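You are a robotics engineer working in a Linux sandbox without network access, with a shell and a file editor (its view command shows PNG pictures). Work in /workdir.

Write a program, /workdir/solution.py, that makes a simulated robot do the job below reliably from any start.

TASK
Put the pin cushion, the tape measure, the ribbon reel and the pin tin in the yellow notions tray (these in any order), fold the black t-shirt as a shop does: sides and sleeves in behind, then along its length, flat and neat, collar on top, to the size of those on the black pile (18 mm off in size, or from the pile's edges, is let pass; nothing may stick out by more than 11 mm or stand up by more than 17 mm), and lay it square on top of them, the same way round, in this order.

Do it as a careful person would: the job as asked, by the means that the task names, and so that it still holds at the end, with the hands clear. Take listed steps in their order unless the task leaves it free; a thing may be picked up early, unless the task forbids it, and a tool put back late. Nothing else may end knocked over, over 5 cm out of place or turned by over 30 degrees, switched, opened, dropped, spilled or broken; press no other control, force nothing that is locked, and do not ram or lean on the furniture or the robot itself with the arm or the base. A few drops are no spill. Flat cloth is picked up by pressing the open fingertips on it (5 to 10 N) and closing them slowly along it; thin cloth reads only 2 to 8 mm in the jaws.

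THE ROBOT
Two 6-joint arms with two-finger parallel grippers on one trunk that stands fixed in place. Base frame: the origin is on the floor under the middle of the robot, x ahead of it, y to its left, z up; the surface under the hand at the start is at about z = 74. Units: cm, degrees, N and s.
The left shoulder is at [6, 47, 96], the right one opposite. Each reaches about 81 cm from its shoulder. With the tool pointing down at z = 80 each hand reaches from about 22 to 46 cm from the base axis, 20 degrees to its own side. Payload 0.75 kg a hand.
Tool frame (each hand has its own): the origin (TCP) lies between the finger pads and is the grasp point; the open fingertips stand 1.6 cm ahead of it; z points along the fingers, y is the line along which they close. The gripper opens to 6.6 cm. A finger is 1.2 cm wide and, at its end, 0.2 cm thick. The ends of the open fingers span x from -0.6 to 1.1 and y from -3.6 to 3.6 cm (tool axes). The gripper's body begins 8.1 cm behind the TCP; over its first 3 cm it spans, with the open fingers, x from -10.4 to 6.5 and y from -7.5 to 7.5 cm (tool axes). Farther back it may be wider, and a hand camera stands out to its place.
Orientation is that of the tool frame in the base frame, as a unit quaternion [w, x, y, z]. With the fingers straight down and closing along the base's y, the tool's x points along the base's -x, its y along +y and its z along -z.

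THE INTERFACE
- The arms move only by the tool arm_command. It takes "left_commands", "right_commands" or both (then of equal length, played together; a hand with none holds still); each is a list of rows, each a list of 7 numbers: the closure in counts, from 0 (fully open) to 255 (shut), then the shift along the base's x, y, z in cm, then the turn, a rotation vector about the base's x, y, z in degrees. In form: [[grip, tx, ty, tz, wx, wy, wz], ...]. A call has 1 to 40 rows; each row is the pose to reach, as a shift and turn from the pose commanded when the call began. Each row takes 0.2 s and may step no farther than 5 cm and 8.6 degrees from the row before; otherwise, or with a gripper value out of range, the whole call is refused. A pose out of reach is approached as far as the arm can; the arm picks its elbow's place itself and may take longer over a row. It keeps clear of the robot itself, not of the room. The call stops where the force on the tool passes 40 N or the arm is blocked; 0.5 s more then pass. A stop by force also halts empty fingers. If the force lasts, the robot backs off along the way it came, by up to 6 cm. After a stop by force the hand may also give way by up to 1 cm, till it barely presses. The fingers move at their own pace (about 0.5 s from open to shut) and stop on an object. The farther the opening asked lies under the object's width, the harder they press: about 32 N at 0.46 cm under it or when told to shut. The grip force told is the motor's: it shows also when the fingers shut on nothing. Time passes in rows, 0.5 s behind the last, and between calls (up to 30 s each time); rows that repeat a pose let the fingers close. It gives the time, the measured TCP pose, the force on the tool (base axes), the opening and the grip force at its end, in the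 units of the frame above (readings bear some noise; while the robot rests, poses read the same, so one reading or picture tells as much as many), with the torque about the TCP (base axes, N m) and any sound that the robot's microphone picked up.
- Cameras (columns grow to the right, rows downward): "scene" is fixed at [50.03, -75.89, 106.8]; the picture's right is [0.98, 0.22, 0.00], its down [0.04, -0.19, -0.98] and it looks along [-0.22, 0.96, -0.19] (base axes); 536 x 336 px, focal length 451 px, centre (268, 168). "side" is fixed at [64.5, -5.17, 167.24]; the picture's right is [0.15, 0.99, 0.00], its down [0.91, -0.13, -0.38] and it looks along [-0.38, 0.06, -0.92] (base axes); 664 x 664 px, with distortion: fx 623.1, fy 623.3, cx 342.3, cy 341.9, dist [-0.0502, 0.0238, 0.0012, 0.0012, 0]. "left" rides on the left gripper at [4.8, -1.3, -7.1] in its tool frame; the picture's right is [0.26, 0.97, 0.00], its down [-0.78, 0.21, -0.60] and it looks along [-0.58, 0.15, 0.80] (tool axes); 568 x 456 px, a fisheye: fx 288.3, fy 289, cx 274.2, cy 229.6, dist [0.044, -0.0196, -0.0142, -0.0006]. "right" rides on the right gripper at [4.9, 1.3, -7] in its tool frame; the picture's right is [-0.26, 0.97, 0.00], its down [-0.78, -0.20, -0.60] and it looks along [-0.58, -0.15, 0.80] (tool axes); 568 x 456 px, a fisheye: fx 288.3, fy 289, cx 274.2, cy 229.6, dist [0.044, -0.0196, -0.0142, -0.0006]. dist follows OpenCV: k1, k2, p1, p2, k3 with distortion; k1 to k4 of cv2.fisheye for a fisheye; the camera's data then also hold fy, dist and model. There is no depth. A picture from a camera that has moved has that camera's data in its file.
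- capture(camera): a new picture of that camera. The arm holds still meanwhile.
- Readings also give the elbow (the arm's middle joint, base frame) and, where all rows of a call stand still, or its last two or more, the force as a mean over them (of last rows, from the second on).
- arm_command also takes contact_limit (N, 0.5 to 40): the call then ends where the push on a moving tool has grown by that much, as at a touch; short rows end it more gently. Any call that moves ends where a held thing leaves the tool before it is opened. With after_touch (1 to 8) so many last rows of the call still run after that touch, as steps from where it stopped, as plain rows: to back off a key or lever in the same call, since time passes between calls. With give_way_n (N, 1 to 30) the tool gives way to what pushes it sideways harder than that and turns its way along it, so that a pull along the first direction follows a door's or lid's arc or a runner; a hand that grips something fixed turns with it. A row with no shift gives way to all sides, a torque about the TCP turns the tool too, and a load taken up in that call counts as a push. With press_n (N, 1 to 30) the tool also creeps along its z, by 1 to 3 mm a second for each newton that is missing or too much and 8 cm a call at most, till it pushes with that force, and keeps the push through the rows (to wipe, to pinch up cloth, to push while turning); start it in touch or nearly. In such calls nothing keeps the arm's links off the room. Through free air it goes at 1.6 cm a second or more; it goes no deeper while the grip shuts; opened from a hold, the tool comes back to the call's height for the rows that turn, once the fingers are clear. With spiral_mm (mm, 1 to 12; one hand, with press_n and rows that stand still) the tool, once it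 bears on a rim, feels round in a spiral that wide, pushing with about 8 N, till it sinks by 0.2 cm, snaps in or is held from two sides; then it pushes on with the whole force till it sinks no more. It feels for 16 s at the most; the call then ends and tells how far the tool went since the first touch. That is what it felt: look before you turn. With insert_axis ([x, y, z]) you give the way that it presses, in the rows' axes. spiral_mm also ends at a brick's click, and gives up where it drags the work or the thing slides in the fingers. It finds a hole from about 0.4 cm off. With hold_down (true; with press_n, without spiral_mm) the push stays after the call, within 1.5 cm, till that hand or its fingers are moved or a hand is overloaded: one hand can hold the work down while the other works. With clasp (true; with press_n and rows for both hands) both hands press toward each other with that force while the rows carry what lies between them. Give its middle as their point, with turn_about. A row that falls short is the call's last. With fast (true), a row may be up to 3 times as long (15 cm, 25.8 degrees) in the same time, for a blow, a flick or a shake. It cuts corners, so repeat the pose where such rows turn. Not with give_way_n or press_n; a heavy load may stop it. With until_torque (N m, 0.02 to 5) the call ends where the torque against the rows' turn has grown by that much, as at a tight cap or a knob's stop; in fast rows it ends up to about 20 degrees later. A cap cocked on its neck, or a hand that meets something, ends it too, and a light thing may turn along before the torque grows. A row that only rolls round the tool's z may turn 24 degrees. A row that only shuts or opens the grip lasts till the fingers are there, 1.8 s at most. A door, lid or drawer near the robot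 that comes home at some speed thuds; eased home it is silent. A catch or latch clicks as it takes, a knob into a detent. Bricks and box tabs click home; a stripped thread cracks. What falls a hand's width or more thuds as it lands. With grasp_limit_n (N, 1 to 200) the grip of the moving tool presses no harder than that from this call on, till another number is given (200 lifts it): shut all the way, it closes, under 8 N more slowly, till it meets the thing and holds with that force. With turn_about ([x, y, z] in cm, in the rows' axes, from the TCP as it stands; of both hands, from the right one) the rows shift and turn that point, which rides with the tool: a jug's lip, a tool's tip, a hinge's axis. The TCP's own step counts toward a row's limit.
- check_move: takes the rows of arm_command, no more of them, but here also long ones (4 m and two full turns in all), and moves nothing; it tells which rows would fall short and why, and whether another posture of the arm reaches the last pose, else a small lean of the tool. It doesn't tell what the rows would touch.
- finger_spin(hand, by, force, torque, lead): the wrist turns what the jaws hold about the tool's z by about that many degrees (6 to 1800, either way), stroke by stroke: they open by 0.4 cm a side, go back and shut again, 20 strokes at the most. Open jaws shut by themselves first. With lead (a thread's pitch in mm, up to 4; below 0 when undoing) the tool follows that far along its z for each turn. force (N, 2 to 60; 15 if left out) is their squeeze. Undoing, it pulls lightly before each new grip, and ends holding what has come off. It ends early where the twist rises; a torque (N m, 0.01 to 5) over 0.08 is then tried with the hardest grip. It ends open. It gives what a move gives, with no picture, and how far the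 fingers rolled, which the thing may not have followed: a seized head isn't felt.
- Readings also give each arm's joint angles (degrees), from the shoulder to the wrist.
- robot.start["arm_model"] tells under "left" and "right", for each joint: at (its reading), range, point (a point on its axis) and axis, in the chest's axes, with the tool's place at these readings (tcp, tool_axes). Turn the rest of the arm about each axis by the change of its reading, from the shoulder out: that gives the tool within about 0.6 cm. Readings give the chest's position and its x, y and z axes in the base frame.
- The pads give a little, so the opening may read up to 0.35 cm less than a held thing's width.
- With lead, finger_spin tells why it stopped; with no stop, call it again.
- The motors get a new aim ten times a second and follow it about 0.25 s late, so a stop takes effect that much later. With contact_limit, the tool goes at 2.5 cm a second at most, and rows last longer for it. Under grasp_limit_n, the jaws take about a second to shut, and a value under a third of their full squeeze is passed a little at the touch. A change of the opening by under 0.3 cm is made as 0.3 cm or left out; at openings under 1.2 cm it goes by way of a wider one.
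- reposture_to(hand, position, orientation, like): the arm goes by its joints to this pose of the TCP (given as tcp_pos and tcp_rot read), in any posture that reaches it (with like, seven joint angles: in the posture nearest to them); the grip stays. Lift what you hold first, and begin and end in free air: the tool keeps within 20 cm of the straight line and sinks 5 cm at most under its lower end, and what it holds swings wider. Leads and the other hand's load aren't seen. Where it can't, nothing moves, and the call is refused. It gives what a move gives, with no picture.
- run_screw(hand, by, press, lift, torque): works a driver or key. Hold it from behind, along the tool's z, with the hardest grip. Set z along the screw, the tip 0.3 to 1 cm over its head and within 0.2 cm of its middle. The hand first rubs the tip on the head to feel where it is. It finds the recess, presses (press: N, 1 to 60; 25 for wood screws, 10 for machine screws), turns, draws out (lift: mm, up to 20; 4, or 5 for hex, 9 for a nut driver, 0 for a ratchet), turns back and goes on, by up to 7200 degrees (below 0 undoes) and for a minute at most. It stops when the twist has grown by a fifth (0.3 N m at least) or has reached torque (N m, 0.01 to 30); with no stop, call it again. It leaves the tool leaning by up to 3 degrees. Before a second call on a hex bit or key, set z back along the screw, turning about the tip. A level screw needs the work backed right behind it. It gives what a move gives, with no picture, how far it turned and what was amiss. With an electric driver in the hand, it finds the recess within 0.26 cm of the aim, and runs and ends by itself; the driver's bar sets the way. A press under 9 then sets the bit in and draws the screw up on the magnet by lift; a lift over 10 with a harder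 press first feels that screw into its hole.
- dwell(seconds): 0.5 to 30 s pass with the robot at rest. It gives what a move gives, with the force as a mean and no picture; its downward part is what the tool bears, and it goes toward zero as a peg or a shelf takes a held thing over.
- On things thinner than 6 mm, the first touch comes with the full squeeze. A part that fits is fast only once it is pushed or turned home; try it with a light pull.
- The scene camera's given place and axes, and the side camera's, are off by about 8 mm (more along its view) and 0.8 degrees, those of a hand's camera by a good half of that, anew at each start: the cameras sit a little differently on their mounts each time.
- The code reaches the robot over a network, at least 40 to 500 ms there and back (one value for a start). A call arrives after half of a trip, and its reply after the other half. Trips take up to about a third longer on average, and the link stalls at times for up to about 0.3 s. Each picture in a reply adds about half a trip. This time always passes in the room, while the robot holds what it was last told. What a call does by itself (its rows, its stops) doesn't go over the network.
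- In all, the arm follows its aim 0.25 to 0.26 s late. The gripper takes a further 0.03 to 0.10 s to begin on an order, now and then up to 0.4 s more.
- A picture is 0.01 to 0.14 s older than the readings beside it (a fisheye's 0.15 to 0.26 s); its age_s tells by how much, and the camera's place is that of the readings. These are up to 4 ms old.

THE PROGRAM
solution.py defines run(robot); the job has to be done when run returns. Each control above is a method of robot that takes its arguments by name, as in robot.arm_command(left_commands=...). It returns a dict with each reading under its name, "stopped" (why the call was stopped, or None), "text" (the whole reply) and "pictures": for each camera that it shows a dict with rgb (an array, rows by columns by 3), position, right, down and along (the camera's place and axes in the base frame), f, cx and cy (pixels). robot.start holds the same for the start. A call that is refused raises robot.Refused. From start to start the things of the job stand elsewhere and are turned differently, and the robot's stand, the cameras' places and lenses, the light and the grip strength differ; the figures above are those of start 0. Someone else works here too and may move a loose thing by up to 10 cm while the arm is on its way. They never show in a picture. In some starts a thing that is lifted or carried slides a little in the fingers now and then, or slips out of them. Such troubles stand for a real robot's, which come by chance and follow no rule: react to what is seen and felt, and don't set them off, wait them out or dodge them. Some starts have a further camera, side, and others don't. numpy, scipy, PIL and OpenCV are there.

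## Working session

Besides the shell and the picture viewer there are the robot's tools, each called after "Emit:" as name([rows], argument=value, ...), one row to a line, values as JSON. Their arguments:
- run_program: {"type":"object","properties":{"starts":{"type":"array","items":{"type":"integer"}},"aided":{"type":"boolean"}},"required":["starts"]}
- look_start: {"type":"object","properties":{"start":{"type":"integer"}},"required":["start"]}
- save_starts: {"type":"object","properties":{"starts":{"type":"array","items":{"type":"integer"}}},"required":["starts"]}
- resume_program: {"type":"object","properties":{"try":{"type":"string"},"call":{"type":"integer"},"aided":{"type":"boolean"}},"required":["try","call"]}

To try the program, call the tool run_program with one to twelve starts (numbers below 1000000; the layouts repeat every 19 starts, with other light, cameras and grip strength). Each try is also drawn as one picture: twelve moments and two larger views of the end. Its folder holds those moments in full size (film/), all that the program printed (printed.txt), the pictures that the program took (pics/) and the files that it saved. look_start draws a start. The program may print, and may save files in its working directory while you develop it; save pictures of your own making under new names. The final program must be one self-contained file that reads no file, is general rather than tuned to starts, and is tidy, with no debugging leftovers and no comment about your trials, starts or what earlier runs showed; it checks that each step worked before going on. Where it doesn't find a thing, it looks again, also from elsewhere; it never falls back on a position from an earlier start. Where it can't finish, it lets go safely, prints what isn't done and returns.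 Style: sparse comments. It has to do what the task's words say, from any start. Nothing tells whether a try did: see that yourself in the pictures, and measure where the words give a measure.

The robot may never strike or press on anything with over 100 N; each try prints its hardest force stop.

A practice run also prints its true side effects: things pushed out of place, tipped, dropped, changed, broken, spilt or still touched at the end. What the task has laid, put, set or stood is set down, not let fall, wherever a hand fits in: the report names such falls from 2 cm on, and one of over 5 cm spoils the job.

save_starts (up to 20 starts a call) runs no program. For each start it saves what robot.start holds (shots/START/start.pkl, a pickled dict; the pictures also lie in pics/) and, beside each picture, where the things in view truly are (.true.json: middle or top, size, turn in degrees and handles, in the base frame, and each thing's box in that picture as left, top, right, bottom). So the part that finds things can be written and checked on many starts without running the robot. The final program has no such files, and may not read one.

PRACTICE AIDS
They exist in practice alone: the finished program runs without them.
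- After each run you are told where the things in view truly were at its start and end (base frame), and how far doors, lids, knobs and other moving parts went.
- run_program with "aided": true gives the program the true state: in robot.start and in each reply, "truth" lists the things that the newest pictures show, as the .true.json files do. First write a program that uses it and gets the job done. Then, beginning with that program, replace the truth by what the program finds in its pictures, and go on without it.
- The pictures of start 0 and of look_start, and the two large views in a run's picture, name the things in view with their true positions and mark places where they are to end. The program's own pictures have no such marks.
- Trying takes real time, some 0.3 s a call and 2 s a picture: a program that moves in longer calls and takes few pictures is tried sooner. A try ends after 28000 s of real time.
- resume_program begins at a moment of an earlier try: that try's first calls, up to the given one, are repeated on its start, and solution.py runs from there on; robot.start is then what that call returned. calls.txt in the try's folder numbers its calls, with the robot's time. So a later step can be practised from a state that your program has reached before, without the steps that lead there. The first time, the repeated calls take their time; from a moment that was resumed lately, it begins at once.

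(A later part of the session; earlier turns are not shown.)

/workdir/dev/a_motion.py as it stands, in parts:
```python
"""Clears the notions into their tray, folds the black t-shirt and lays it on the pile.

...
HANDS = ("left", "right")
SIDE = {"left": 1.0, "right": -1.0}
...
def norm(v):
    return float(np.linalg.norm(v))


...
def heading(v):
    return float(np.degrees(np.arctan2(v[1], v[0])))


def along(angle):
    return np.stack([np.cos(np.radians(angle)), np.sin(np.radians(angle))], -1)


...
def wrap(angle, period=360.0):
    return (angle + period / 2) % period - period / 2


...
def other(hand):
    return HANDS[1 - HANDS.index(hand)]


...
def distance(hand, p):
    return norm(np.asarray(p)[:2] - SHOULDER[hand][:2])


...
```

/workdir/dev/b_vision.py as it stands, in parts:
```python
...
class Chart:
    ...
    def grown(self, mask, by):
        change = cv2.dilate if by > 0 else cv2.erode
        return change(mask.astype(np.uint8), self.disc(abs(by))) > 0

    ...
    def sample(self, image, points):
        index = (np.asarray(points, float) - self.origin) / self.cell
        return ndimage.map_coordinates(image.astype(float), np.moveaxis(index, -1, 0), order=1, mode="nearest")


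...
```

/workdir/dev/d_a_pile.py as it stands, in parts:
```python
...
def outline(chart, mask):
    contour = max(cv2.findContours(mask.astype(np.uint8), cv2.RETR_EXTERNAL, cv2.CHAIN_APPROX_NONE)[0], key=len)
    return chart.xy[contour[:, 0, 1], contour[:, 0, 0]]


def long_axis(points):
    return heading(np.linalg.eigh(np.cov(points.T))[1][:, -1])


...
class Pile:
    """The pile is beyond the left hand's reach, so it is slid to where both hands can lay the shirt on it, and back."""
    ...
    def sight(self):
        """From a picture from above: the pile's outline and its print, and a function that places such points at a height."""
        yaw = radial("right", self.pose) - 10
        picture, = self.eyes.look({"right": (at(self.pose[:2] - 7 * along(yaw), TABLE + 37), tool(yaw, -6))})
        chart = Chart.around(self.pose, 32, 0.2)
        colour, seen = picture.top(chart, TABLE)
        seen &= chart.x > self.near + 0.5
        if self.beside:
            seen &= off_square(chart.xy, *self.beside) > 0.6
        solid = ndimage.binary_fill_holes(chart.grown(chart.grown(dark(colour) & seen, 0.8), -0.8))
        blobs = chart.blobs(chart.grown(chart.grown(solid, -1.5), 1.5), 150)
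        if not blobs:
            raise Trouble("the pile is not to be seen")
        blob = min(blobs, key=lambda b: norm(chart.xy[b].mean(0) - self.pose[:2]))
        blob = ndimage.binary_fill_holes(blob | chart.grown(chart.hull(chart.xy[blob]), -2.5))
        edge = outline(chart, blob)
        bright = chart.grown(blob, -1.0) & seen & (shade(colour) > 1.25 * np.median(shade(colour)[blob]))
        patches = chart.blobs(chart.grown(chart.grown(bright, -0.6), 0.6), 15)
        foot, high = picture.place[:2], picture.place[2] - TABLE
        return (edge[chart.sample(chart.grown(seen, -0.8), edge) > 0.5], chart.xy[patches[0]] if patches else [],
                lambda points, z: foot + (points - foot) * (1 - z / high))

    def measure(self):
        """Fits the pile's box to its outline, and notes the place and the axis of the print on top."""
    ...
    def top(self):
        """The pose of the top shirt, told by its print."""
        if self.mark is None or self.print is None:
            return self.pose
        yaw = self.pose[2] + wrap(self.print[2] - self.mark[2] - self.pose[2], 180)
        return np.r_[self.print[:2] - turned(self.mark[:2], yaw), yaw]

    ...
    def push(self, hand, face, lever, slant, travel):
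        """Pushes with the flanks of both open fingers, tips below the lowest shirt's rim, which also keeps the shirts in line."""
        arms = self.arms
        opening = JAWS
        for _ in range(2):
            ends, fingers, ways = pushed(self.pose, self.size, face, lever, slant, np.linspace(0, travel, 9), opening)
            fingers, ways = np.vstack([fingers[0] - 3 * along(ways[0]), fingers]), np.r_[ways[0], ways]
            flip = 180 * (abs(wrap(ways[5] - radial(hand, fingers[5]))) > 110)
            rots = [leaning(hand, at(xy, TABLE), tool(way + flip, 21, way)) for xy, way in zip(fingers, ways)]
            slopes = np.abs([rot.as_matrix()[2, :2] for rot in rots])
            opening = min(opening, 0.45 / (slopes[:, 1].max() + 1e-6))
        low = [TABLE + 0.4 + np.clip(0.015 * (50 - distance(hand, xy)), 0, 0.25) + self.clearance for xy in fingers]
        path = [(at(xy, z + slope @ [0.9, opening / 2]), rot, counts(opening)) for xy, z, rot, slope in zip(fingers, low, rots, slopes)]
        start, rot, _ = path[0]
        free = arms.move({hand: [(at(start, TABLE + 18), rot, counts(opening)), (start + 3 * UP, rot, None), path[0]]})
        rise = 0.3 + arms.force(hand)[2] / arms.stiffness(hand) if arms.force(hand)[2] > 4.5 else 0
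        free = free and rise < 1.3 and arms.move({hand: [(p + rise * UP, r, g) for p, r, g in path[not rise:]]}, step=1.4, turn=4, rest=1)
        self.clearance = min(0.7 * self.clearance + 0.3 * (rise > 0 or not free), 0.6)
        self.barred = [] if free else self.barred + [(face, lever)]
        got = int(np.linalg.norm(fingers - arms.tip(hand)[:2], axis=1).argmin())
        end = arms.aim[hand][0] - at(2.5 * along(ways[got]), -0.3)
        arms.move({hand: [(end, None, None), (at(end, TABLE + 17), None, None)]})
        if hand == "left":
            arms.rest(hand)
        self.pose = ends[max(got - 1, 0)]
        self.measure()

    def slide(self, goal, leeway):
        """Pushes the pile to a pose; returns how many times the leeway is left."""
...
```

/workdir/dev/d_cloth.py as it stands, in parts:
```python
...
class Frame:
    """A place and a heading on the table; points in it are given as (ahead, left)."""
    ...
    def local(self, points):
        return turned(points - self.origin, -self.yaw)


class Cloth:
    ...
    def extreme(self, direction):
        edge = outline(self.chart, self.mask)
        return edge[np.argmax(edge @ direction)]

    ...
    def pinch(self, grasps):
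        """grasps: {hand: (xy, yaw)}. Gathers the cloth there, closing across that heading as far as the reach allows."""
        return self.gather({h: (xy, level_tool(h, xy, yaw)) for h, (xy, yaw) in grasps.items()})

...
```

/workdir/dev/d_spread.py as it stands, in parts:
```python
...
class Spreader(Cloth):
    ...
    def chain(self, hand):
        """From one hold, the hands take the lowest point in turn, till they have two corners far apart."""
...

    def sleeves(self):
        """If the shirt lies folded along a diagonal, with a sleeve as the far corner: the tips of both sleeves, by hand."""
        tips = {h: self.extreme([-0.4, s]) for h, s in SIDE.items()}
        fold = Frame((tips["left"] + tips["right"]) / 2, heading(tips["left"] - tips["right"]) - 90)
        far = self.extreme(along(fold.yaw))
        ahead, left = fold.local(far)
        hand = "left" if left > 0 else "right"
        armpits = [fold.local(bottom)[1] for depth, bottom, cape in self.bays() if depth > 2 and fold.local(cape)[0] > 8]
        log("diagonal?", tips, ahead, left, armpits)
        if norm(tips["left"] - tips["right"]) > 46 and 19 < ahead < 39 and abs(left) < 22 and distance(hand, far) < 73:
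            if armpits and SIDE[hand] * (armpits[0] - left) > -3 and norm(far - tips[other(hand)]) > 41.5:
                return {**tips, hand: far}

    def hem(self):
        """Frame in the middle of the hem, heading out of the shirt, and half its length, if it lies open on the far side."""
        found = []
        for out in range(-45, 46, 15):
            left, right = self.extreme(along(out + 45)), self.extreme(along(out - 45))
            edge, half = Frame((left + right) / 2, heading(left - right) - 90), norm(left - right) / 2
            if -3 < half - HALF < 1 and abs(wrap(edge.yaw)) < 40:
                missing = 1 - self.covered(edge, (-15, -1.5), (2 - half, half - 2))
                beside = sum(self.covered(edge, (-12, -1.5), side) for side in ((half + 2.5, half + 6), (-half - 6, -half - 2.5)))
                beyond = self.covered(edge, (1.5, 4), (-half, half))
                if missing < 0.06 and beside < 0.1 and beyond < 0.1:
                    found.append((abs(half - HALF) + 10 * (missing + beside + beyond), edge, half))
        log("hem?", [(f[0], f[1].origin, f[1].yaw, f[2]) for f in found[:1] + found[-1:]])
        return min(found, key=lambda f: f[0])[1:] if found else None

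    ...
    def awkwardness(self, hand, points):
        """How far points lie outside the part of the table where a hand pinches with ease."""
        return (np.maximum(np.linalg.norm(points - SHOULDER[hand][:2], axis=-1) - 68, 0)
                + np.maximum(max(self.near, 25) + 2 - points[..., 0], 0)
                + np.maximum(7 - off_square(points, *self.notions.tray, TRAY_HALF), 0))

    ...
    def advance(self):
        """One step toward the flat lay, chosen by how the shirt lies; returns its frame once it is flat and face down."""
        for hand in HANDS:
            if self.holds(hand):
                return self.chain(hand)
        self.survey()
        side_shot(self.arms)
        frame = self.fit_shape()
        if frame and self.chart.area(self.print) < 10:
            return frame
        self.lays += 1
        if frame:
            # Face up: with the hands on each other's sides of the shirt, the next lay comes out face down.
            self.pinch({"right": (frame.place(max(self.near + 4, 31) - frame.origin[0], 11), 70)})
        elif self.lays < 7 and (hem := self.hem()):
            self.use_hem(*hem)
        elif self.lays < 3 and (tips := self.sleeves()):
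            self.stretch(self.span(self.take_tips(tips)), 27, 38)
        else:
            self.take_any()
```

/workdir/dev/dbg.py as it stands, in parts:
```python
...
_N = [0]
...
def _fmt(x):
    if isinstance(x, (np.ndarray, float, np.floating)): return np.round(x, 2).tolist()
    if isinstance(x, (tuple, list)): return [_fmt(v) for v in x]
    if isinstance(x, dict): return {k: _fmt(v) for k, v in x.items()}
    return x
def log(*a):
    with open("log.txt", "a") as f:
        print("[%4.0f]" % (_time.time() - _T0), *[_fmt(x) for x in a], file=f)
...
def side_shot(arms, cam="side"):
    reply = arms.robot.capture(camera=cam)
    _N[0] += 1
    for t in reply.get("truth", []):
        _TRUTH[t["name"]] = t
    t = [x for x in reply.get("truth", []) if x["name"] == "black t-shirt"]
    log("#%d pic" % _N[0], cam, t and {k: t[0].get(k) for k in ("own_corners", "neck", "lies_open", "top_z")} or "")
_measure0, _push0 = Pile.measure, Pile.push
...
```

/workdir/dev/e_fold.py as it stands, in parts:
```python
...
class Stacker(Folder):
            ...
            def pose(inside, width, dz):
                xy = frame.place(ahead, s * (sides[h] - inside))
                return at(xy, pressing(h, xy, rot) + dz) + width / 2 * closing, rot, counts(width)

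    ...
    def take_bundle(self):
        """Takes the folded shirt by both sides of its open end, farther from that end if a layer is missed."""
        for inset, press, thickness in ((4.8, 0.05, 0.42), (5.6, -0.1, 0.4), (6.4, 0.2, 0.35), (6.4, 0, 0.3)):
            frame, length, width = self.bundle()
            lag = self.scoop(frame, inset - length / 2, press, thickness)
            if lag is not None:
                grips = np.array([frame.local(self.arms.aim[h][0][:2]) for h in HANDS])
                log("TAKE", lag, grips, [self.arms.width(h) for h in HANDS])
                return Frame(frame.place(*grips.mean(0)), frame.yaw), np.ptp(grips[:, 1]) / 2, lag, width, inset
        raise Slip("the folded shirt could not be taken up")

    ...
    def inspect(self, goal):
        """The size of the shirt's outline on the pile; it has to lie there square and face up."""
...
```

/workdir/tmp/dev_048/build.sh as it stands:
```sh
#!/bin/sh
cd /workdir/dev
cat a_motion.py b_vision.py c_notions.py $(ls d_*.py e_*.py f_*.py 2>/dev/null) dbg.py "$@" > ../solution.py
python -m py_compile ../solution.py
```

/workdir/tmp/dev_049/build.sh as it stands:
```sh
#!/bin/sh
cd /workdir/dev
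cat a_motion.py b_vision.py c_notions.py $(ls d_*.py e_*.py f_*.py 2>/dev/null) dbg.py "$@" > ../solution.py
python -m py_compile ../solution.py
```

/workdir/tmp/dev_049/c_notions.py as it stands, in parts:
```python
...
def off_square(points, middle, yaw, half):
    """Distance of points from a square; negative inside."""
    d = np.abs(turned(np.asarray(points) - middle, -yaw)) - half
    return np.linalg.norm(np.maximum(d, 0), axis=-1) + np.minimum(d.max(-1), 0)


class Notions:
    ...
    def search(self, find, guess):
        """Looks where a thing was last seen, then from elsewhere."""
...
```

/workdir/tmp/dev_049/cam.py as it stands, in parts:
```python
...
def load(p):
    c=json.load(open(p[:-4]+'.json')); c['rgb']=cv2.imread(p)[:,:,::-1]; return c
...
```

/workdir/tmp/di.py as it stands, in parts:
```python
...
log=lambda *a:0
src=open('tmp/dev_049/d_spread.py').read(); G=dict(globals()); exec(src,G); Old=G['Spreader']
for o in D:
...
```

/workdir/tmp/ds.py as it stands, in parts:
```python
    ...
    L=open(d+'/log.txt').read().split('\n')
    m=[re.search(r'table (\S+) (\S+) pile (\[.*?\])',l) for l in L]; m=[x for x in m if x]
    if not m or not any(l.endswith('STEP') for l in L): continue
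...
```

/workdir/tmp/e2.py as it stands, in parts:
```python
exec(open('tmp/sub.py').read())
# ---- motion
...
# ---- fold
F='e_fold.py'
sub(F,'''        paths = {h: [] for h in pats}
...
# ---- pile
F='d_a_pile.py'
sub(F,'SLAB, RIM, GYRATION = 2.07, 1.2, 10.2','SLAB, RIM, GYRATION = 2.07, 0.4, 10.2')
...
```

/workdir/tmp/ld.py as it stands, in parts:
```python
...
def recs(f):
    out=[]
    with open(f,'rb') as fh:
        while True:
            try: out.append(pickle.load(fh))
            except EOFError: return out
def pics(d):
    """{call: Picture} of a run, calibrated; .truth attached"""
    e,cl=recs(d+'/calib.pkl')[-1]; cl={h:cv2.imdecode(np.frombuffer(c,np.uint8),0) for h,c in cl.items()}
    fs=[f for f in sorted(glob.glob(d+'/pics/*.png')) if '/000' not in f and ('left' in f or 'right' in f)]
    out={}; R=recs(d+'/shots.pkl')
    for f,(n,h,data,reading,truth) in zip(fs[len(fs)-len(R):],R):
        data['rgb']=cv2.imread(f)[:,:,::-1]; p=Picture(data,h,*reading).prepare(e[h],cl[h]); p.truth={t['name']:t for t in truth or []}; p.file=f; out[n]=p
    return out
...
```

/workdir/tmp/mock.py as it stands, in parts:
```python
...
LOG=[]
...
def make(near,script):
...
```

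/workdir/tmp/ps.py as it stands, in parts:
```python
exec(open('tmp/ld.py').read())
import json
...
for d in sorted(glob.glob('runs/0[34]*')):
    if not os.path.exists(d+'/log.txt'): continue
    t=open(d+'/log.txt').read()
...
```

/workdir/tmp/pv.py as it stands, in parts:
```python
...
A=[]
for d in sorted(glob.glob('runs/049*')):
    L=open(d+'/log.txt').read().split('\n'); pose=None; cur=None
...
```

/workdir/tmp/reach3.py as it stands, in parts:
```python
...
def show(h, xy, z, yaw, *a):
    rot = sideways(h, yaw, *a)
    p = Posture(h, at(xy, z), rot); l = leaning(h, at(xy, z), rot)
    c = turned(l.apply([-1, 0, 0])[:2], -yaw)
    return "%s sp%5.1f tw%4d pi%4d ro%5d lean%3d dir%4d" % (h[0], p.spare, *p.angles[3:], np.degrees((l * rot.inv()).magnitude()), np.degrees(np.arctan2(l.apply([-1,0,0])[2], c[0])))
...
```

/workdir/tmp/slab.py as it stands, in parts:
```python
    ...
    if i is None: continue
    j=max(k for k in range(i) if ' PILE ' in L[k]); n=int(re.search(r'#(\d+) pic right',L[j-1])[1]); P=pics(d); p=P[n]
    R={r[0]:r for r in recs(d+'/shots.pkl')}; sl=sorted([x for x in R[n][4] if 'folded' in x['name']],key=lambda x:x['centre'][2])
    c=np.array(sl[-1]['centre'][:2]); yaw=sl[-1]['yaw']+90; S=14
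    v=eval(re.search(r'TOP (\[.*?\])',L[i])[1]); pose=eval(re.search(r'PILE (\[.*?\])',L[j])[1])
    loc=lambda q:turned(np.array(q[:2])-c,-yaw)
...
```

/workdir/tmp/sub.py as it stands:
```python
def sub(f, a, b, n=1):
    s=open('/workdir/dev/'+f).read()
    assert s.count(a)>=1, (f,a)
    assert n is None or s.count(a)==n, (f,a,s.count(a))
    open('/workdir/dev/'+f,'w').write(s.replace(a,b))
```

View /workdir/tmp/a.png

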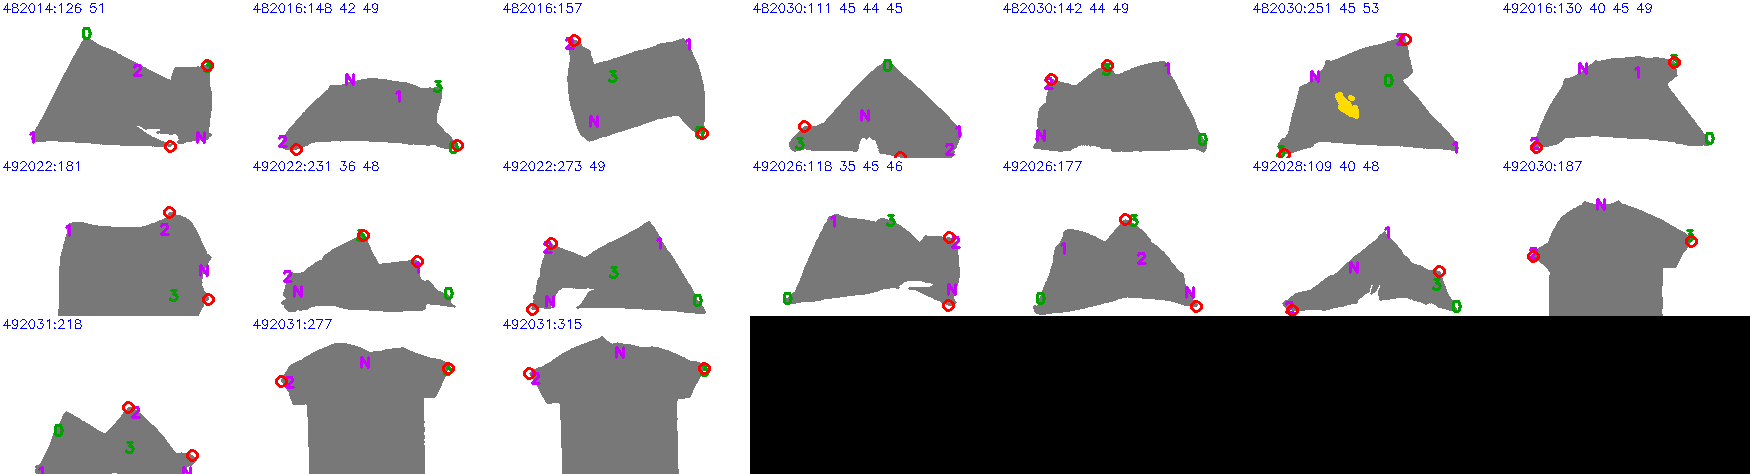

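```bash
cd /workdir; cat > tmp/e3.py <<'EOF'
exec(open('tmp/sub.py').read())
F='d_spread.py'
s=open('dev/'+F).read()
a=s.index('    def sleeves(self'); b=s.index('    def hem(self')
s=s[:a]+'''    def sleeves(self):
        """The tips of both sleeves, by hand, if the shirt lies folded along a diagonal with a sleeve far off, or both armpits show."""
        tips, bays = {h: self.extreme([-0.4, s]) for h, s in SIDE.items()}, self.bays()
        fold = Frame((tips["left"] + tips["right"]) / 2, heading(tips["left"] - tips["right"]) - 90)
        far = self.extreme(along(fold.yaw))
        ahead, left = fold.local(far)
        hand = "left" if left > 0 else "right"
        armpits = [fold.local(bottom)[1] for depth, bottom, cape in bays if depth > 2 and fold.local(cape)[0] > 8]
        log("diagonal?", tips, ahead, left, armpits, bays[:2])
        if norm(tips["left"] - tips["right"]) > 46 and 19 < ahead < 39 and abs(left) < 22 and distance(hand, far) < 73:
            if armpits and SIDE[hand] * (armpits[0] - left) > -3 and norm(far - tips[other(hand)]) > 41.5:
                return {**tips, hand: far}
        tips = dict(zip(HANDS, sorted((cape for depth, _, cape in bays[:2] if depth > 2.5), key=lambda cape: -cape[1])))
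        if len(tips) == 2 and norm(tips["left"] - tips["right"]) > 45 and max(self.awkwardness(h, tips[h]) for h in HANDS) < 2:
            return tips

'''+s[b:]
open('dev/'+F,'w').write(s)
sub(F,'np.maximum(7 - off_square(points','np.maximum(2.5 - off_square(points')
sub(F,'self.lays < 7 and (hem','self.lays < 8 and (hem')
sub(F,'self.lays < 3 and (tips','self.lays < 5 and (tips')
sub('e_fold.py','((4.8, 0.05, 0.42), (5.6, -0.1, 0.4), (6.4, 0.2, 0.35), (6.4, 0, 0.3))','((4.8, 0, 0.42), (5.6, -0.15, 0.4), (6.4, 0.15, 0.35), (6.4, 0, 0.3))')
F='d_a_pile.py'
sub(F,'''        self.barred = [] if free else self.barred + [(face, lever)]
''','')
sub(F,'''        self.pose = ends[max(got - 1, 0)]
        self.measure()
''','''        self.pose = ends[max(got - 1, 0)]
        self.measure()
        self.barred = [] if free and norm(self.pose[:2] - ends[0, :2]) > 0.3 * travel else self.barred + [(face, lever)]
''')
sub('dbg.py','''    reply = arms.robot.capture(camera=cam)
    _N[0] += 1''','''    try: reply = arms.robot.capture(camera=cam)
    except Exception: return
    _N[0] += 1''')
EOF
python tmp/e3.py; dev/build.sh; python tmp/dg.py none;  timeout 500 python tmp/mock3.py 2>&1 | grep -v "^\[.*#" | tail -40
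```

```text
Counter({'hem': 42, 'two 23 chain': 37, 'none': 36, 'pick sleeve': 29, 'flat': 26, 'two 23': 10, 'pick other': 4, 'two 02 chain': 1, 'two 02': 1})
near 18.75
  LACK right 4.2 [ 41. -50.  94.] [[15.0, 80.0, 43.0], [15.0, 81.0, -179.0], [18.0, 60.0, -145.0]] ['push', 'move', '<genexpr>']
  LACK left 2.3 [ 27.   6. 106.] [[-82.0, 73.0, 1.0], [-108.0, 67.0, -37.0], [-108.0, 67.0, -37.0]] ['bear', 'move', '<genexpr>']
  LACK left 6.2 [40.  5. 89.] [[-108.0, 67.0, -37.0], [-121.0, 63.0, -74.0], [-98.0, 48.0, -124.0]] ['bear', 'move', '<genexpr>']
  LACK right 3.1 [ 41. -19.  86.] [[96.0, 81.0, 34.0], [110.0, 72.0, 71.0], [95.0, 57.0, 111.0]] ['bear', 'move', '<genexpr>']
True True
0 303 [ 50.2 -59.8  11.3] 7
TOUCH left 49.77 -0.31 0.51
TOUCH right 50.01 0.0 0.06
AHEAD [1.6, 0.0]
TOUCH left 38.98 0.0 0.64
TOUCH right 39.06 0.25 -0.26
TOUCH left 45.9 0.0 0.52
TOUCH right 45.73 0.29 -0.5
TAKE -9 [[-7.05, 6.45], [-7.05, -6.45]] [0.6, 0.6]
near 34
  LACK left 5.1 [47.  7. 88.] [[-100.0, 73.0, -42.0], [-117.0, 63.0, -65.0], [-102.0, 47.0, -104.0]] ['bear', 'move', '<genexpr>']
  LACK right 4.1 [ 46. -17.  87.] [[96.0, 80.0, 37.0], [114.0, 71.0, 58.0], [104.0, 54.0, 93.0]] ['bear', 'move', '<genexpr>']
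  LACK left 0.8 [52.  6. 87.] [[-102.0, 47.0, -104.0], [-103.0, 47.0, -105.0], [-49.0, 61.0, -1.0]] ['slip_out', 'move', '<genexpr>']
  LACK right 1.5 [ 51. -16.  85.] [[104.0, 54.0, 93.0], [105.0, 53.0, 94.0], [52.0, 62.0, -11.0]] ['slip_out', 'move', '<genexpr>']
  LACK right 4.2 [ 53. -18.  94.] [[-18.0, 97.0, -58.0], [-24.0, 65.0, 179.0], [-19.0, 79.0, 129.0]] ['push', 'move', '<genexpr>']
True True
0 313 [ 49.9 -59.2  10. ] 7
TOUCH left 58.59 -0.65 0.74
TOUCH right 58.84 0.0 0.35
AHEAD [1.45, 0.0]
TOUCH left 44.51 0.0 0.8
TOUCH right 44.58 0.57 -0.2
TOUCH left 50.74 0.0 0.62
TOUCH right 50.58 0.32 -0.41
TAKE -27 [[-7.8, 6.45], [-7.8, -6.45]] [0.6, 0.6]
```

```bash
cd /workdir; cat tmp/mock3.py
```

```text
exec(open('/workdir/tmp/mock.py').read().split("if __name__")[0])
PATIENCE=5000
for near,redo in ((18.75,0),(34,0)):
    T=np.clip(64.5,near+35,near+40.5); G=max(near+2.5,28)+48.5; X=np.clip(39,near+9,near+19)+28
    half=[[T,5],[T-3,9.9],[T-20,9.9],[T-48,17],[T-48,-17],[T-19,-17],[T-9,-24.5],[T,-5]]
    cone=np.array([[T,5],[T-3,9.9],[T-20,9.9],[T-48,17],[T-48,-17],[T-20,-9.9],[T-3,-9.9],[T,-5]]); one=cone.copy(); one[3]=[T-48,9.9]
    B=rect(X-12.4,X+12.4,-9.9,9.9)
    fold=[shirt(T),half,cone,cone+[G-T,0],one+[G-T,0],rect(G-48,G,-9.9,9.9),rect(38,62,-9.9,9.9),rect(35,59,-3.2,17.2),B,B]
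    script=list(fold)
    if redo: script+=[[[near+12,-7],[near+20,20],[near+3,30]],[[near+12,-3],[near+20,-20],[near+3,-30]],[[near+12,-7],[near+20,20],[near+3,30]]][:int(os.environ.get('K',1))]+fold
    bot,c=make(near,script); LOG.clear(); print('near',near)
    if redo:
        real=c.inspect; n=[0]
        def ins(goal):
            n[0]+=1
            if n[0]==1: raise Slip('x')
            return real(goal)
        c.inspect=ins
    print(attempt(c.arms,'shirt',c.stack),attempt(c.arms,'back',c.pile.put_back))
    print(len(script),round(bot.t),c.pile.pose.round(1),sum(l.startswith('PUSH') for l in LOG))
    print('\n'.join(l[:900] for l in LOG if l.startswith(('FAILED','SLIP','TAKE','SPAN','TOUCH','AHEAD'))))
```

```bash
cd /workdir; cat tmp/mock.py
```

```text
"""ideal arms + scripted silhouettes: smoke test of solution.py's cloth code"""
import os,sys,pickle,tempfile,traceback
exec(open('/workdir/solution.py').read())
os.chdir(tempfile.mkdtemp())
_keep=lambda *a:0; _snapshot=lambda:0
LOG=[]
def log(*a): LOG.append(' '.join(str(_fmt(x)) for x in a))
side_shot=lambda *a:0
class Bot:
    Refused=KeyError; W=0.6
    def __init__(s):
        s.start=pickle.load(open('/workdir/shots/0/start.pkl','rb')); s.r=dict(s.start); s.cmd={}; s.t=0
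        for h in HANDS:
            w,x,y,z=s.r[h+'_tcp_rot']; s.cmd[h]=(np.array(s.r[h+'_tcp_pos'],float),Rot.from_quat([x,y,z,w]))
    def arm_command(s,**k):
        r=dict(s.r,stopped=None,text='')
        for h in HANDS:
            rows=k.get(h+'_commands')
            if rows:
                rows=np.array(rows); assert len(rows)<=40 and 0<=rows[:,0].min() and rows[:,0].max()<=255
                P=np.vstack([[0,0,0],rows[:,1:4]]); R=Rot.from_rotvec(np.vstack([[0,0,0],rows[:,4:]]),degrees=True); m=3 if k.get('fast') else 1
                assert np.linalg.norm(np.diff(P,axis=0),axis=1).max()<=5*m and np.degrees((R[1:]*R[:-1].inv()).magnitude()).max()<=8.6*m
                p,q=s.cmd[h]; worst=max((Posture(h,p+P[i]+(R[i]*q).apply([0,0,TIP]),R[i]*q).lack(0),i) for i in range(1,len(P)))
                if worst[0]>0.3: print('  LACK',h,round(worst[0],1),np.round(p+P[worst[1]],0),[Posture(h,p+P[i]+(R[i]*q).apply([0,0,TIP]),R[i]*q).angles[3:].round().tolist() for i in (0,worst[1],-1)],[f.name for f in traceback.extract_stack()][-6:-3])
                if os.environ.get('T') and any(f.name==os.environ['T'] for f in traceback.extract_stack()): print(h,[(np.round(p+P[i]).astype(int).tolist(),int(np.degrees(np.arccos(-(R[i]*q).as_matrix()[2,2]))),int(Posture(h,p+P[i]+(R[i]*q).apply([0,0,TIP]),R[i]*q).angles[5])) for i in range(len(P)-1,0,-6)][::-1])
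                s.cmd[h]=p,q=p+P[-1],R[-1]*q
                tip,rot=Posture(h,p+q.apply([0,0,TIP]),q).changed(Posture(h,p+q.apply([0,0,TIP]),q).sag()); x,y,z,w=rot.as_quat()
                r[h+'_tcp_pos'],r[h+'_tcp_rot'],r[h+'_gripper_width']=tip-rot.apply([0,0,TIP]),[w,x,y,z],max(JAWS*(1-rows[-1,0]/255),s.W); n=len(rows); r[h+'_force']=[0,0,max(0,(74.9+(h=='left')*.4-.6*(h=='right')-tip[2])*12)]
        s.t+=0.2*n+0.8; r['time_s']=s.t; s.r=r; return r
def rect(x0,x1,y0,y1): return np.array([[x0,y0],[x1,y0],[x1,y1],[x0,y1]],float)
def shirt(top,y=0): return np.vstack([SHAPE,SHAPE[::-1]*[1,-1]])+[top,y]
def make(near,script):
    bot=Bot(); arms=Arms(bot); eyes=Eyes(arms); eyes.picture=lambda h:None
    c=object.__new__(Stacker); c.arms,c.eyes,c.near,c.takes,c.lays,c.misses=arms,eyes,near,0,0,0; c.notions=type('N',(),{'tray':(np.array([64.,40]),0.)})
    c.chart=Chart(near+.3,near+58,-55,48,.3); c.pile=Pile(arms,eyes,near,(50,-60,10))
    def sil(pictures):
        poly=script.pop(0); c.pictures=pictures
        c.mask=cv2.fillPoly(np.zeros(c.chart.x.shape,np.uint8),[np.round((np.array(poly)-c.chart.origin)[:,::-1]/.3).astype(np.int32)],1)>0; c.print=c.mask&False; c.seen=c.mask|True
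        return True
    c.silhouette=sil; c.collar_end=lambda line,top:(line,top)
    def sight():
        p=c.pile; K=np.vstack([p.corners(),p.corners()[:1]]); K=p.pose[:2]+(K-p.pose[:2])*(1.07 if not p.beside else 1)
        e=np.vstack([np.linspace(K[i],K[i+1],100) for i in range(4)]); return e,p.pose[:2]+np.outer(np.linspace(-8,4,300),along(p.pose[2]))+.01*np.random.randn(300,2),lambda q,z:q
    c.pile.sight=sight
    return bot,c
if __name__=='__main__':
  for near,m in ((18.75,1),(29,-1),(34,1)):
    heap=rect(46,66,-30,-10); T=np.clip(64.5,near+35,near+40.5); G=max(near+2.5,28)+48.5; x0=max(near+3.5,26.5); e=max(near+3.5,31.5); A=max(near+16,45)
    half=[[T,5],[T-3,10.5],[T-20,10.5],[T-48,17],[T-48,-17],[T-19,-17],[T-9,-24.5],[T,-5]]
    cone=np.array([[T,5],[T-3,10.5],[T-20,10.5],[T-48,17],[T-48,-17],[T-20,-10.5],[T-3,-10.5],[T,-5]]); one=cone.copy(); one[3]=[T-48,10.5]
    script=[heap,heap,[[near+12,-3],[near+20,-20],[near+3,-30]],[[near+12,-7],[near+20,20],[near+3,30]]]
    if near<20: script+=[[[x0,27],[x0+20,14],[x0+31,13],[x0+25,-12],[x0,-27]],[[28,24],[33,17],[69,17],[69,-17],[33,-17],[28,-24]],[[28,24],[33,17],[58,17],[58,-17],[33,-17],[28,-24]]]
    else: script+=[np.array([[x0,26],[x0+24,-4],[x0,-26]])*[1,m],np.array([[e-1,-14],[e+32,-20],[e+38,22],[e+20,28],[e-1,26]])*[1,m]]
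    script+=[shirt(71,3)]+([shirt(64)] if near<20 else [])+([shirt(T)])+[half,cone,cone+[G-T,0],one+[G-T,0],rect(G-48,G,-10.5,10.5),rect(38,62,-10.5,10.5)]+2*[rect(A-12,A+12,6.5,27.5)]
    bot,c=make(near,script); print('near',near); LOG.clear()
    try: attempt(c.arms,'shirt',c.stack); attempt(c.arms,'back',c.pile.put_back)
    except IndexError: traceback.print_exc(); print('\n'.join(l[:150] for l in LOG if l[0]!='#'))
    print(len(script),round(bot.t),c.pile.pose.round(1),sum(l.startswith('PUSH') for l in LOG))
```

```bash
cd /workdir; cat > tmp/mock5.py <<'EOF'
exec(open('/workdir/tmp/mock.py').read().split("if __name__")[0])
D=pickle.load(open('/workdir/tmp/ds.pkl','rb'))
from collections import Counter
C=Counter()
for o in D[::4]:
    near=o['near']; bot,c=make(near,[]); c.by_sleeve=False; n=np.prod(o['shape'])
    M=[np.unpackbits(o[k])[:n].reshape(o['shape'])>0 for k in ('mask','print','seen')]
    def sil(p): c.mask,c.print,c.seen=M; c.pictures=p; return True
    c.silhouette=sil; LOG.clear()
    try: r=c.advance(); C['ok',bool(r),tuple(map(c.holds,HANDS))]+=1
    except Slip as e: C[str(e)]+=1; print(o['run'],o['k'],e)
print(C)
for near in (18.75,24,29,34):
  for hand in HANDS:
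    s=SIDE[hand]; x=max(near+15,38)
    far=[[x-8,42*s],[x-3,40*s],[x-6,28*s]]; ok=[[x-8,22*s],[x-3,20*s],[x-6,4*s]]; long=[[x-8,-42*s],[x-3,-40*s],[x-6,8*s]]
    bot,c=make(near,[far,ok,long,np.array(long)*[1,-1]]); c.by_sleeve=True; LOG.clear(); c.pinch({hand:((45,10*s),0)}); print('near',near,hand)
    c.chain(hand); print([l for l in LOG if l.startswith(('SPAN','LOWEST'))],round(bot.t))
EOF
timeout 550 python tmp/mock5.py 2>&1 | tail -60 | cut -c1-220
```

```text
Counter({('ok', False, (False, False)): 24, ('ok', False, (False, True)): 17, ('ok', False, (True, False)): 3, ('ok', True, (False, False)): 3})
near 18.75 left
['LOWEST right [31.95, 28.1]', 'LOWEST right [31.95, 4.1]', 'SPAN 22.89', 'LOWEST left [31.95, 8.0]', 'SPAN 53.09'] 56
near 18.75 right
['LOWEST left [31.95, -28.0]', 'LOWEST left [31.95, -4.0]', 'SPAN 22.41', 'LOWEST right [31.95, -7.9]', 'SPAN 53.08'] 61
near 24 left
['LOWEST right [33.0, 28.1]', 'LOWEST right [33.0, 4.1]', 'SPAN 23.36', 'LOWEST left [33.0, 8.0]', 'SPAN 53.58'] 56
near 24 right
['LOWEST left [33.0, -28.0]', 'LOWEST left [33.0, -4.0]', 'SPAN 22.86', 'LOWEST right [33.0, -7.9]', 'SPAN 53.58'] 61
near 29 left
['LOWEST right [38.0, 28.1]', 'LOWEST right [38.0, 4.1]', 'SPAN 25.73', 'LOWEST left [38.0, 8.0]', 'SPAN 56.4'] 56
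near 29 right
['LOWEST left [38.0, -28.0]', 'LOWEST left [38.0, -4.0]', 'SPAN 25.4', 'LOWEST right [38.0, -7.9]', 'SPAN 56.41'] 61
near 34 left
['LOWEST right [43.0, 28.1]', 'LOWEST right [43.0, 4.1]', 'SPAN 28.65', 'LOWEST left [43.0, 8.0]', 'SPAN 59.79'] 55
near 34 right
['LOWEST left [43.0, -28.0]', 'LOWEST left [43.0, -4.0]', 'SPAN 28.67', 'LOWEST right [43.0, -7.9]', 'SPAN 59.8'] 60
```

```bash
cd /workdir; cat > tmp/ins.py <<'EOF'
exec(open('tmp/ld.py').read())
import re
side_shot=lambda *a:0
def log(*a): print(*[_fmt(x) for x in a],end=' ')
for d in sorted(glob.glob('runs/049*')):
    t=open(d+'/log.txt').read()
    if 'ONPILE' not in t: continue
    k=int(re.findall(r'#(\d+) pic right',t[:t.index('ONPILE')])[-1]); P=pics(d)[k]; top=eval(re.search(r'TOP (\[.*?\])',t)[1]); near=float(re.search(r'table (\S+)',t)[1])
    class E: look=lambda s,p:[P]
    c=object.__new__(Stacker); c.pile=Pile(None,E(),near,top); c.arms=None
    print(d,end=' ')
    try: c.inspect(Frame(top,top[2])); print('ok')
    except Slip as e: print('REJECT')
EOF
timeout 500 python tmp/ins.py
```

```text
runs/049_start2016 ONPILE [-0.88, -0.18] -1.05 [23.1, 20.8] 0.89 [-2.39, -0.31] ok
runs/049_start2018 ONPILE [-0.45, 0.26] -2.02 [21.24, 20.77] 0.62 [-3.0, -0.19] ok
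runs/049_start2020 ONPILE [-0.44, -0.38] 1.36 [22.48, 20.62] 1.14 [-2.51, -1.98] ok
runs/049_start2024 ONPILE [-0.22, -0.55] 2.06 [22.23, 19.98] 0.74 [-1.99, -0.26] ok
runs/049_start2025 ONPILE [-0.31, -0.61] 2.52 [21.8, 20.1] 0.96 [-2.36, -0.75] ok
runs/049_start2026 ONPILE [-0.76, -0.18] -1.29 [22.89, 20.77] 0.77 [-3.35, 1.01] ok
runs/049_start2029 ONPILE [2.61, 0.12] -0.54 [15.83, 21.43] 1.14 [-1.05, 0.82] REJECT
runs/049_start2030 ONPILE [-0.15, 0.68] 3.73 [22.81, 20.88] 0.7 [-2.57, -1.01] ok
runs/049_start2031 ONPILE [0.07, -0.23] 6.79 [23.48, 21.49] 2.2 [-0.36, -0.79] REJECT
```

```bash
cd /workdir; python - <<'EOF'
exec(open('tmp/sub.py').read())
sub('d_a_pile.py','''        edge = outline(chart, blob)
        bright =''','''        edge = outline(chart, blob)
        edge = edge[(chart.sample(chart.grown(seen, -0.8), edge) > 0.5) & (edge[:, 0] > self.near + 3.6)]
        bright =''')
sub('d_a_pile.py','''        return (edge[chart.sample(chart.grown(seen, -0.8), edge) > 0.5], chart.xy[patches[0]] if patches else [],
                lambda points, z: foot + (points - foot) * (1 - z / high))''','''        return edge, chart.xy[patches[0]] if patches else [], lambda points, z: foot + (points - foot) * (1 - z / high)''')
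EOF
dev/build.sh; timeout 500 python tmp/ins.py
cat > tmp/pm.py <<'EOF'
exec(open('tmp/ld.py').read())
import re
log=lambda *a:0
E_=[]
for d in sorted(glob.glob('runs/049*'))[int(sys.argv[1])::2]:
    t=open(d+'/log.txt').read(); PP=pics(d); near=float(re.search(r'table (\S+)',t)[1]); S={n:s for n,s in recs(d+'/state.pkl')}
    for m in re.finditer(r'#(\d+) pic right.*\n.*PILE (\[.*?\]) (\[.*?\]) \[.*?\] (\[.*\])',t):
        k=int(m[1]); old=np.array(eval(m[2])); T=np.array(eval(m[4]))
        if old[1]<-25 or not len(T): continue
        st=S[max(n for n in S if n<k)]['pile'][1]
        class E: look=lambda s,p:[PP[k]]
        p=object.__new__(Pile); vars(p).update(st); p.eyes=E(); _measure0(p)
        E_.append((*(old[:2]-T[:,:2].mean(0)),*(p.pose[:2]-T[:,:2].mean(0)),wrap(old[2]-T[:,2].mean()),wrap(p.pose[2]-T[:,2].mean()),p.height>7))
E_=np.array(E_); np.set_printoptions(precision=2,suppress=True)
for v in (0,1): e=E_[E_[:,-1]==v]; print(len(e),e.mean(0),e.std(0),np.abs(e).max(0))
EOF
(timeout 500 python tmp/pm.py 0 > tmp/o1 2>&1 & timeout 500 python tmp/pm.py 1 > tmp/o2 2>&1; wait); cat tmp/o1 tmp/o2
```

```text
runs/049_start2016 ONPILE [-0.63, -0.19] -0.83 [22.63, 20.81] 0.86 [-2.39, -0.31] ok
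runs/049_start2018 ONPILE [-0.45, 0.19] -0.63 [21.25, 20.7] 0.55 [-3.0, -0.19] ok
runs/049_start2020 ONPILE [-0.44, -0.38] 1.36 [22.48, 20.62] 1.14 [-2.51, -1.98] ok
runs/049_start2024 ONPILE [-0.22, -0.55] 2.1 [22.23, 19.99] 0.73 [-1.99, -0.26] ok
runs/049_start2025 ONPILE [-0.3, -0.62] 2.68 [21.8, 20.16] 0.94 [-2.36, -0.75] ok
runs/049_start2026 ONPILE [-0.63, -0.18] -1.63 [22.61, 20.79] 0.71 [-3.35, 1.01] ok
runs/049_start2029 ONPILE [-0.34, 0.16] -0.37 [21.75, 21.4] 0.73 [-1.05, 0.82] ok
runs/049_start2030 ONPILE [-0.15, 0.68] 3.72 [22.81, 20.96] 0.71 [-2.57, -1.01] ok
runs/049_start2031 ONPILE [0.07, -0.23] 6.81 [23.48, 21.55] 2.2 [-0.36, -0.79] REJECT
12 [-0.84  0.18 -0.9   0.18 -0.53 -0.36  0.  ] [0.59 0.54 0.53 0.54 1.2  1.53 0.  ] [1.61 1.1  1.62 1.1  2.53 2.43 0.  ]
5 [-0.96 -1.17 -0.94 -1.18  0.55  0.93  1.  ] [0.78 1.47 0.78 1.45 2.61 2.63 0.  ] [2.07 3.27 2.06 3.28 3.87 4.49 1.  ]
20 [-0.5   0.1  -0.53  0.12 -0.85 -1.02  0.  ] [0.46 0.26 0.47 0.25 0.97 1.2  0.  ] [1.18 0.6  1.17 0.6  2.67 3.35 0.  ]
8 [-0.71 -0.6  -0.7  -0.6  -0.15 -0.1   1.  ] [1.16 0.35 1.16 0.35 1.35 1.28 0.  ] [1.94 1.01 1.96 1.01 2.56 2.25 1.  ]
```

```bash
cd /workdir; cat > tmp/pq.py <<'EOF'
exec(open('tmp/ld.py').read())
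import re
log=lambda *a:0
for d in sorted(glob.glob('runs/049*')):
    t=open(d+'/log.txt').read()
    if 'ONPILE' not in t: continue
    PP=pics(d); near=float(re.search(r'table (\S+)',t)[1]); S={n:s for n,s in recs(d+'/state.pkl')}
    u=t[:t.index('] TOP ')]; ks=[int(k) for k in re.findall(r'#(\d+) pic (?:left|right)',u)[-2:]]
    top=np.array(eval(re.search(r'TOP (\[.*?\])',t)[1]))
    T=max([x for k in ks for x in PP[k].truth.values() if 'folded' in x['name']],key=lambda x:x['centre'][2]); tf=Frame(T['centre'],T['yaw']+90)
    st=S[max(n for n in S if n<ks[0])]['pile'][1]; out=[]
    for k in ks:
        class E: look=lambda s,p:[PP[k]]
        p=object.__new__(Pile); vars(p).update(st); p.eyes=E()
        edge,patch,raised=p.sight()
        if len(patch):
            p.print=np.r_[raised(patch,p.height).mean(0),p.pose[2]+wrap(long_axis(patch)-p.pose[2],180)]
            out.append('%s %s %4.1f n%d'%(PP[k].hand[0],tf.local(p.top()[:2]).round(1),wrap(p.top()[2]-tf.yaw),len(patch)))
    k=int(re.findall(r'#(\d+) pic right',t[:t.index('ONPILE')])[-1]); sh=PP[k].truth['black t-shirt']
    T2=max([x for x in PP[k].truth.values() if 'folded' in x['name']],key=lambda x:x['centre'][2]); tf2=Frame(T2['centre'],T2['yaw']+90)
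    print(d[14:],'used',tf.local(top[:2]).round(1),round(wrap(top[2]-tf.yaw),1),'|',' | '.join(out),'| shirt',tf2.local(np.array(sh['corners'])[:,:2]).mean(0).round(1),'slab moved',tf.local(tf2.origin).round(1),round(tf2.yaw-tf.yaw))
EOF
timeout 550 python tmp/pq.py
```

```text
2016 used [-1.4  0.3] -0.3 | l [-2.   0.3] -2.9 n1639 | r [-1.4  0.3]  0.2 n1767 | shirt [-2.1 -0.6] slab moved [0.1 0.1] 1
2018 used [-0.1  1.1] -1.9 | l [-0.   1.3] -3.1 n1737 | r [-0.1  1. ] -2.3 n1737 | shirt [-1.9  1.8] slab moved [ 0.2 -0.2] -1
2020 used [-0.9  0.7] -1.8 | l [-2.   0.8] -14.1 n1311 | r [-0.9  0.7] -2.0 n1738 | shirt [-1.4  0. ] slab moved [0. 0.] 0
2024 used [-1.2  0.4] -2.6 | l [-0.8  0.8] -2.7 n1694 | r [-1.1  0.4] -2.7 n1726 | shirt [-1.8 -0.3] slab moved [ 0.1 -0.1] 0
2025 used [-1.1  0.6] 1.3 | l [-1.   1.3]  0.3 n1677 | r [-1.   0.6]  1.1 n1690 | shirt [-1.3 -0.4] slab moved [0.1 0.2] 0
2026 used [-0.7  0.4] 0.4 | l [-0.6  0.8] -1.5 n1730 | r [-0.6  0.5]  0.4 n1752 | shirt [-1.3  0.1] slab moved [0. 0.] 0
2029 used [-1.6  0.4] -3.1 | l [-0.1  0.3] -9.9 n1230 | r [ 0.  -0.1] -8.8 n1222 | shirt [-2.9  0.4] slab moved [0.1 0.1] 0
2030 used [-1.  -0.1] -2.2 | l [-1.1  0.2] -3.4 n1712 | r [-1.  -0.1] -2.4 n1735 | shirt [-3.2 -1.1] slab moved [1.5 2. ] 3
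2031 used [0.4 0.4] -4.8 | l [0.4 0.5] -6.8 n1774 | r [0.4 0.5] -4.7 n1726 | shirt [-0.5 -0.6] slab moved [0.5 1. ] 3
```

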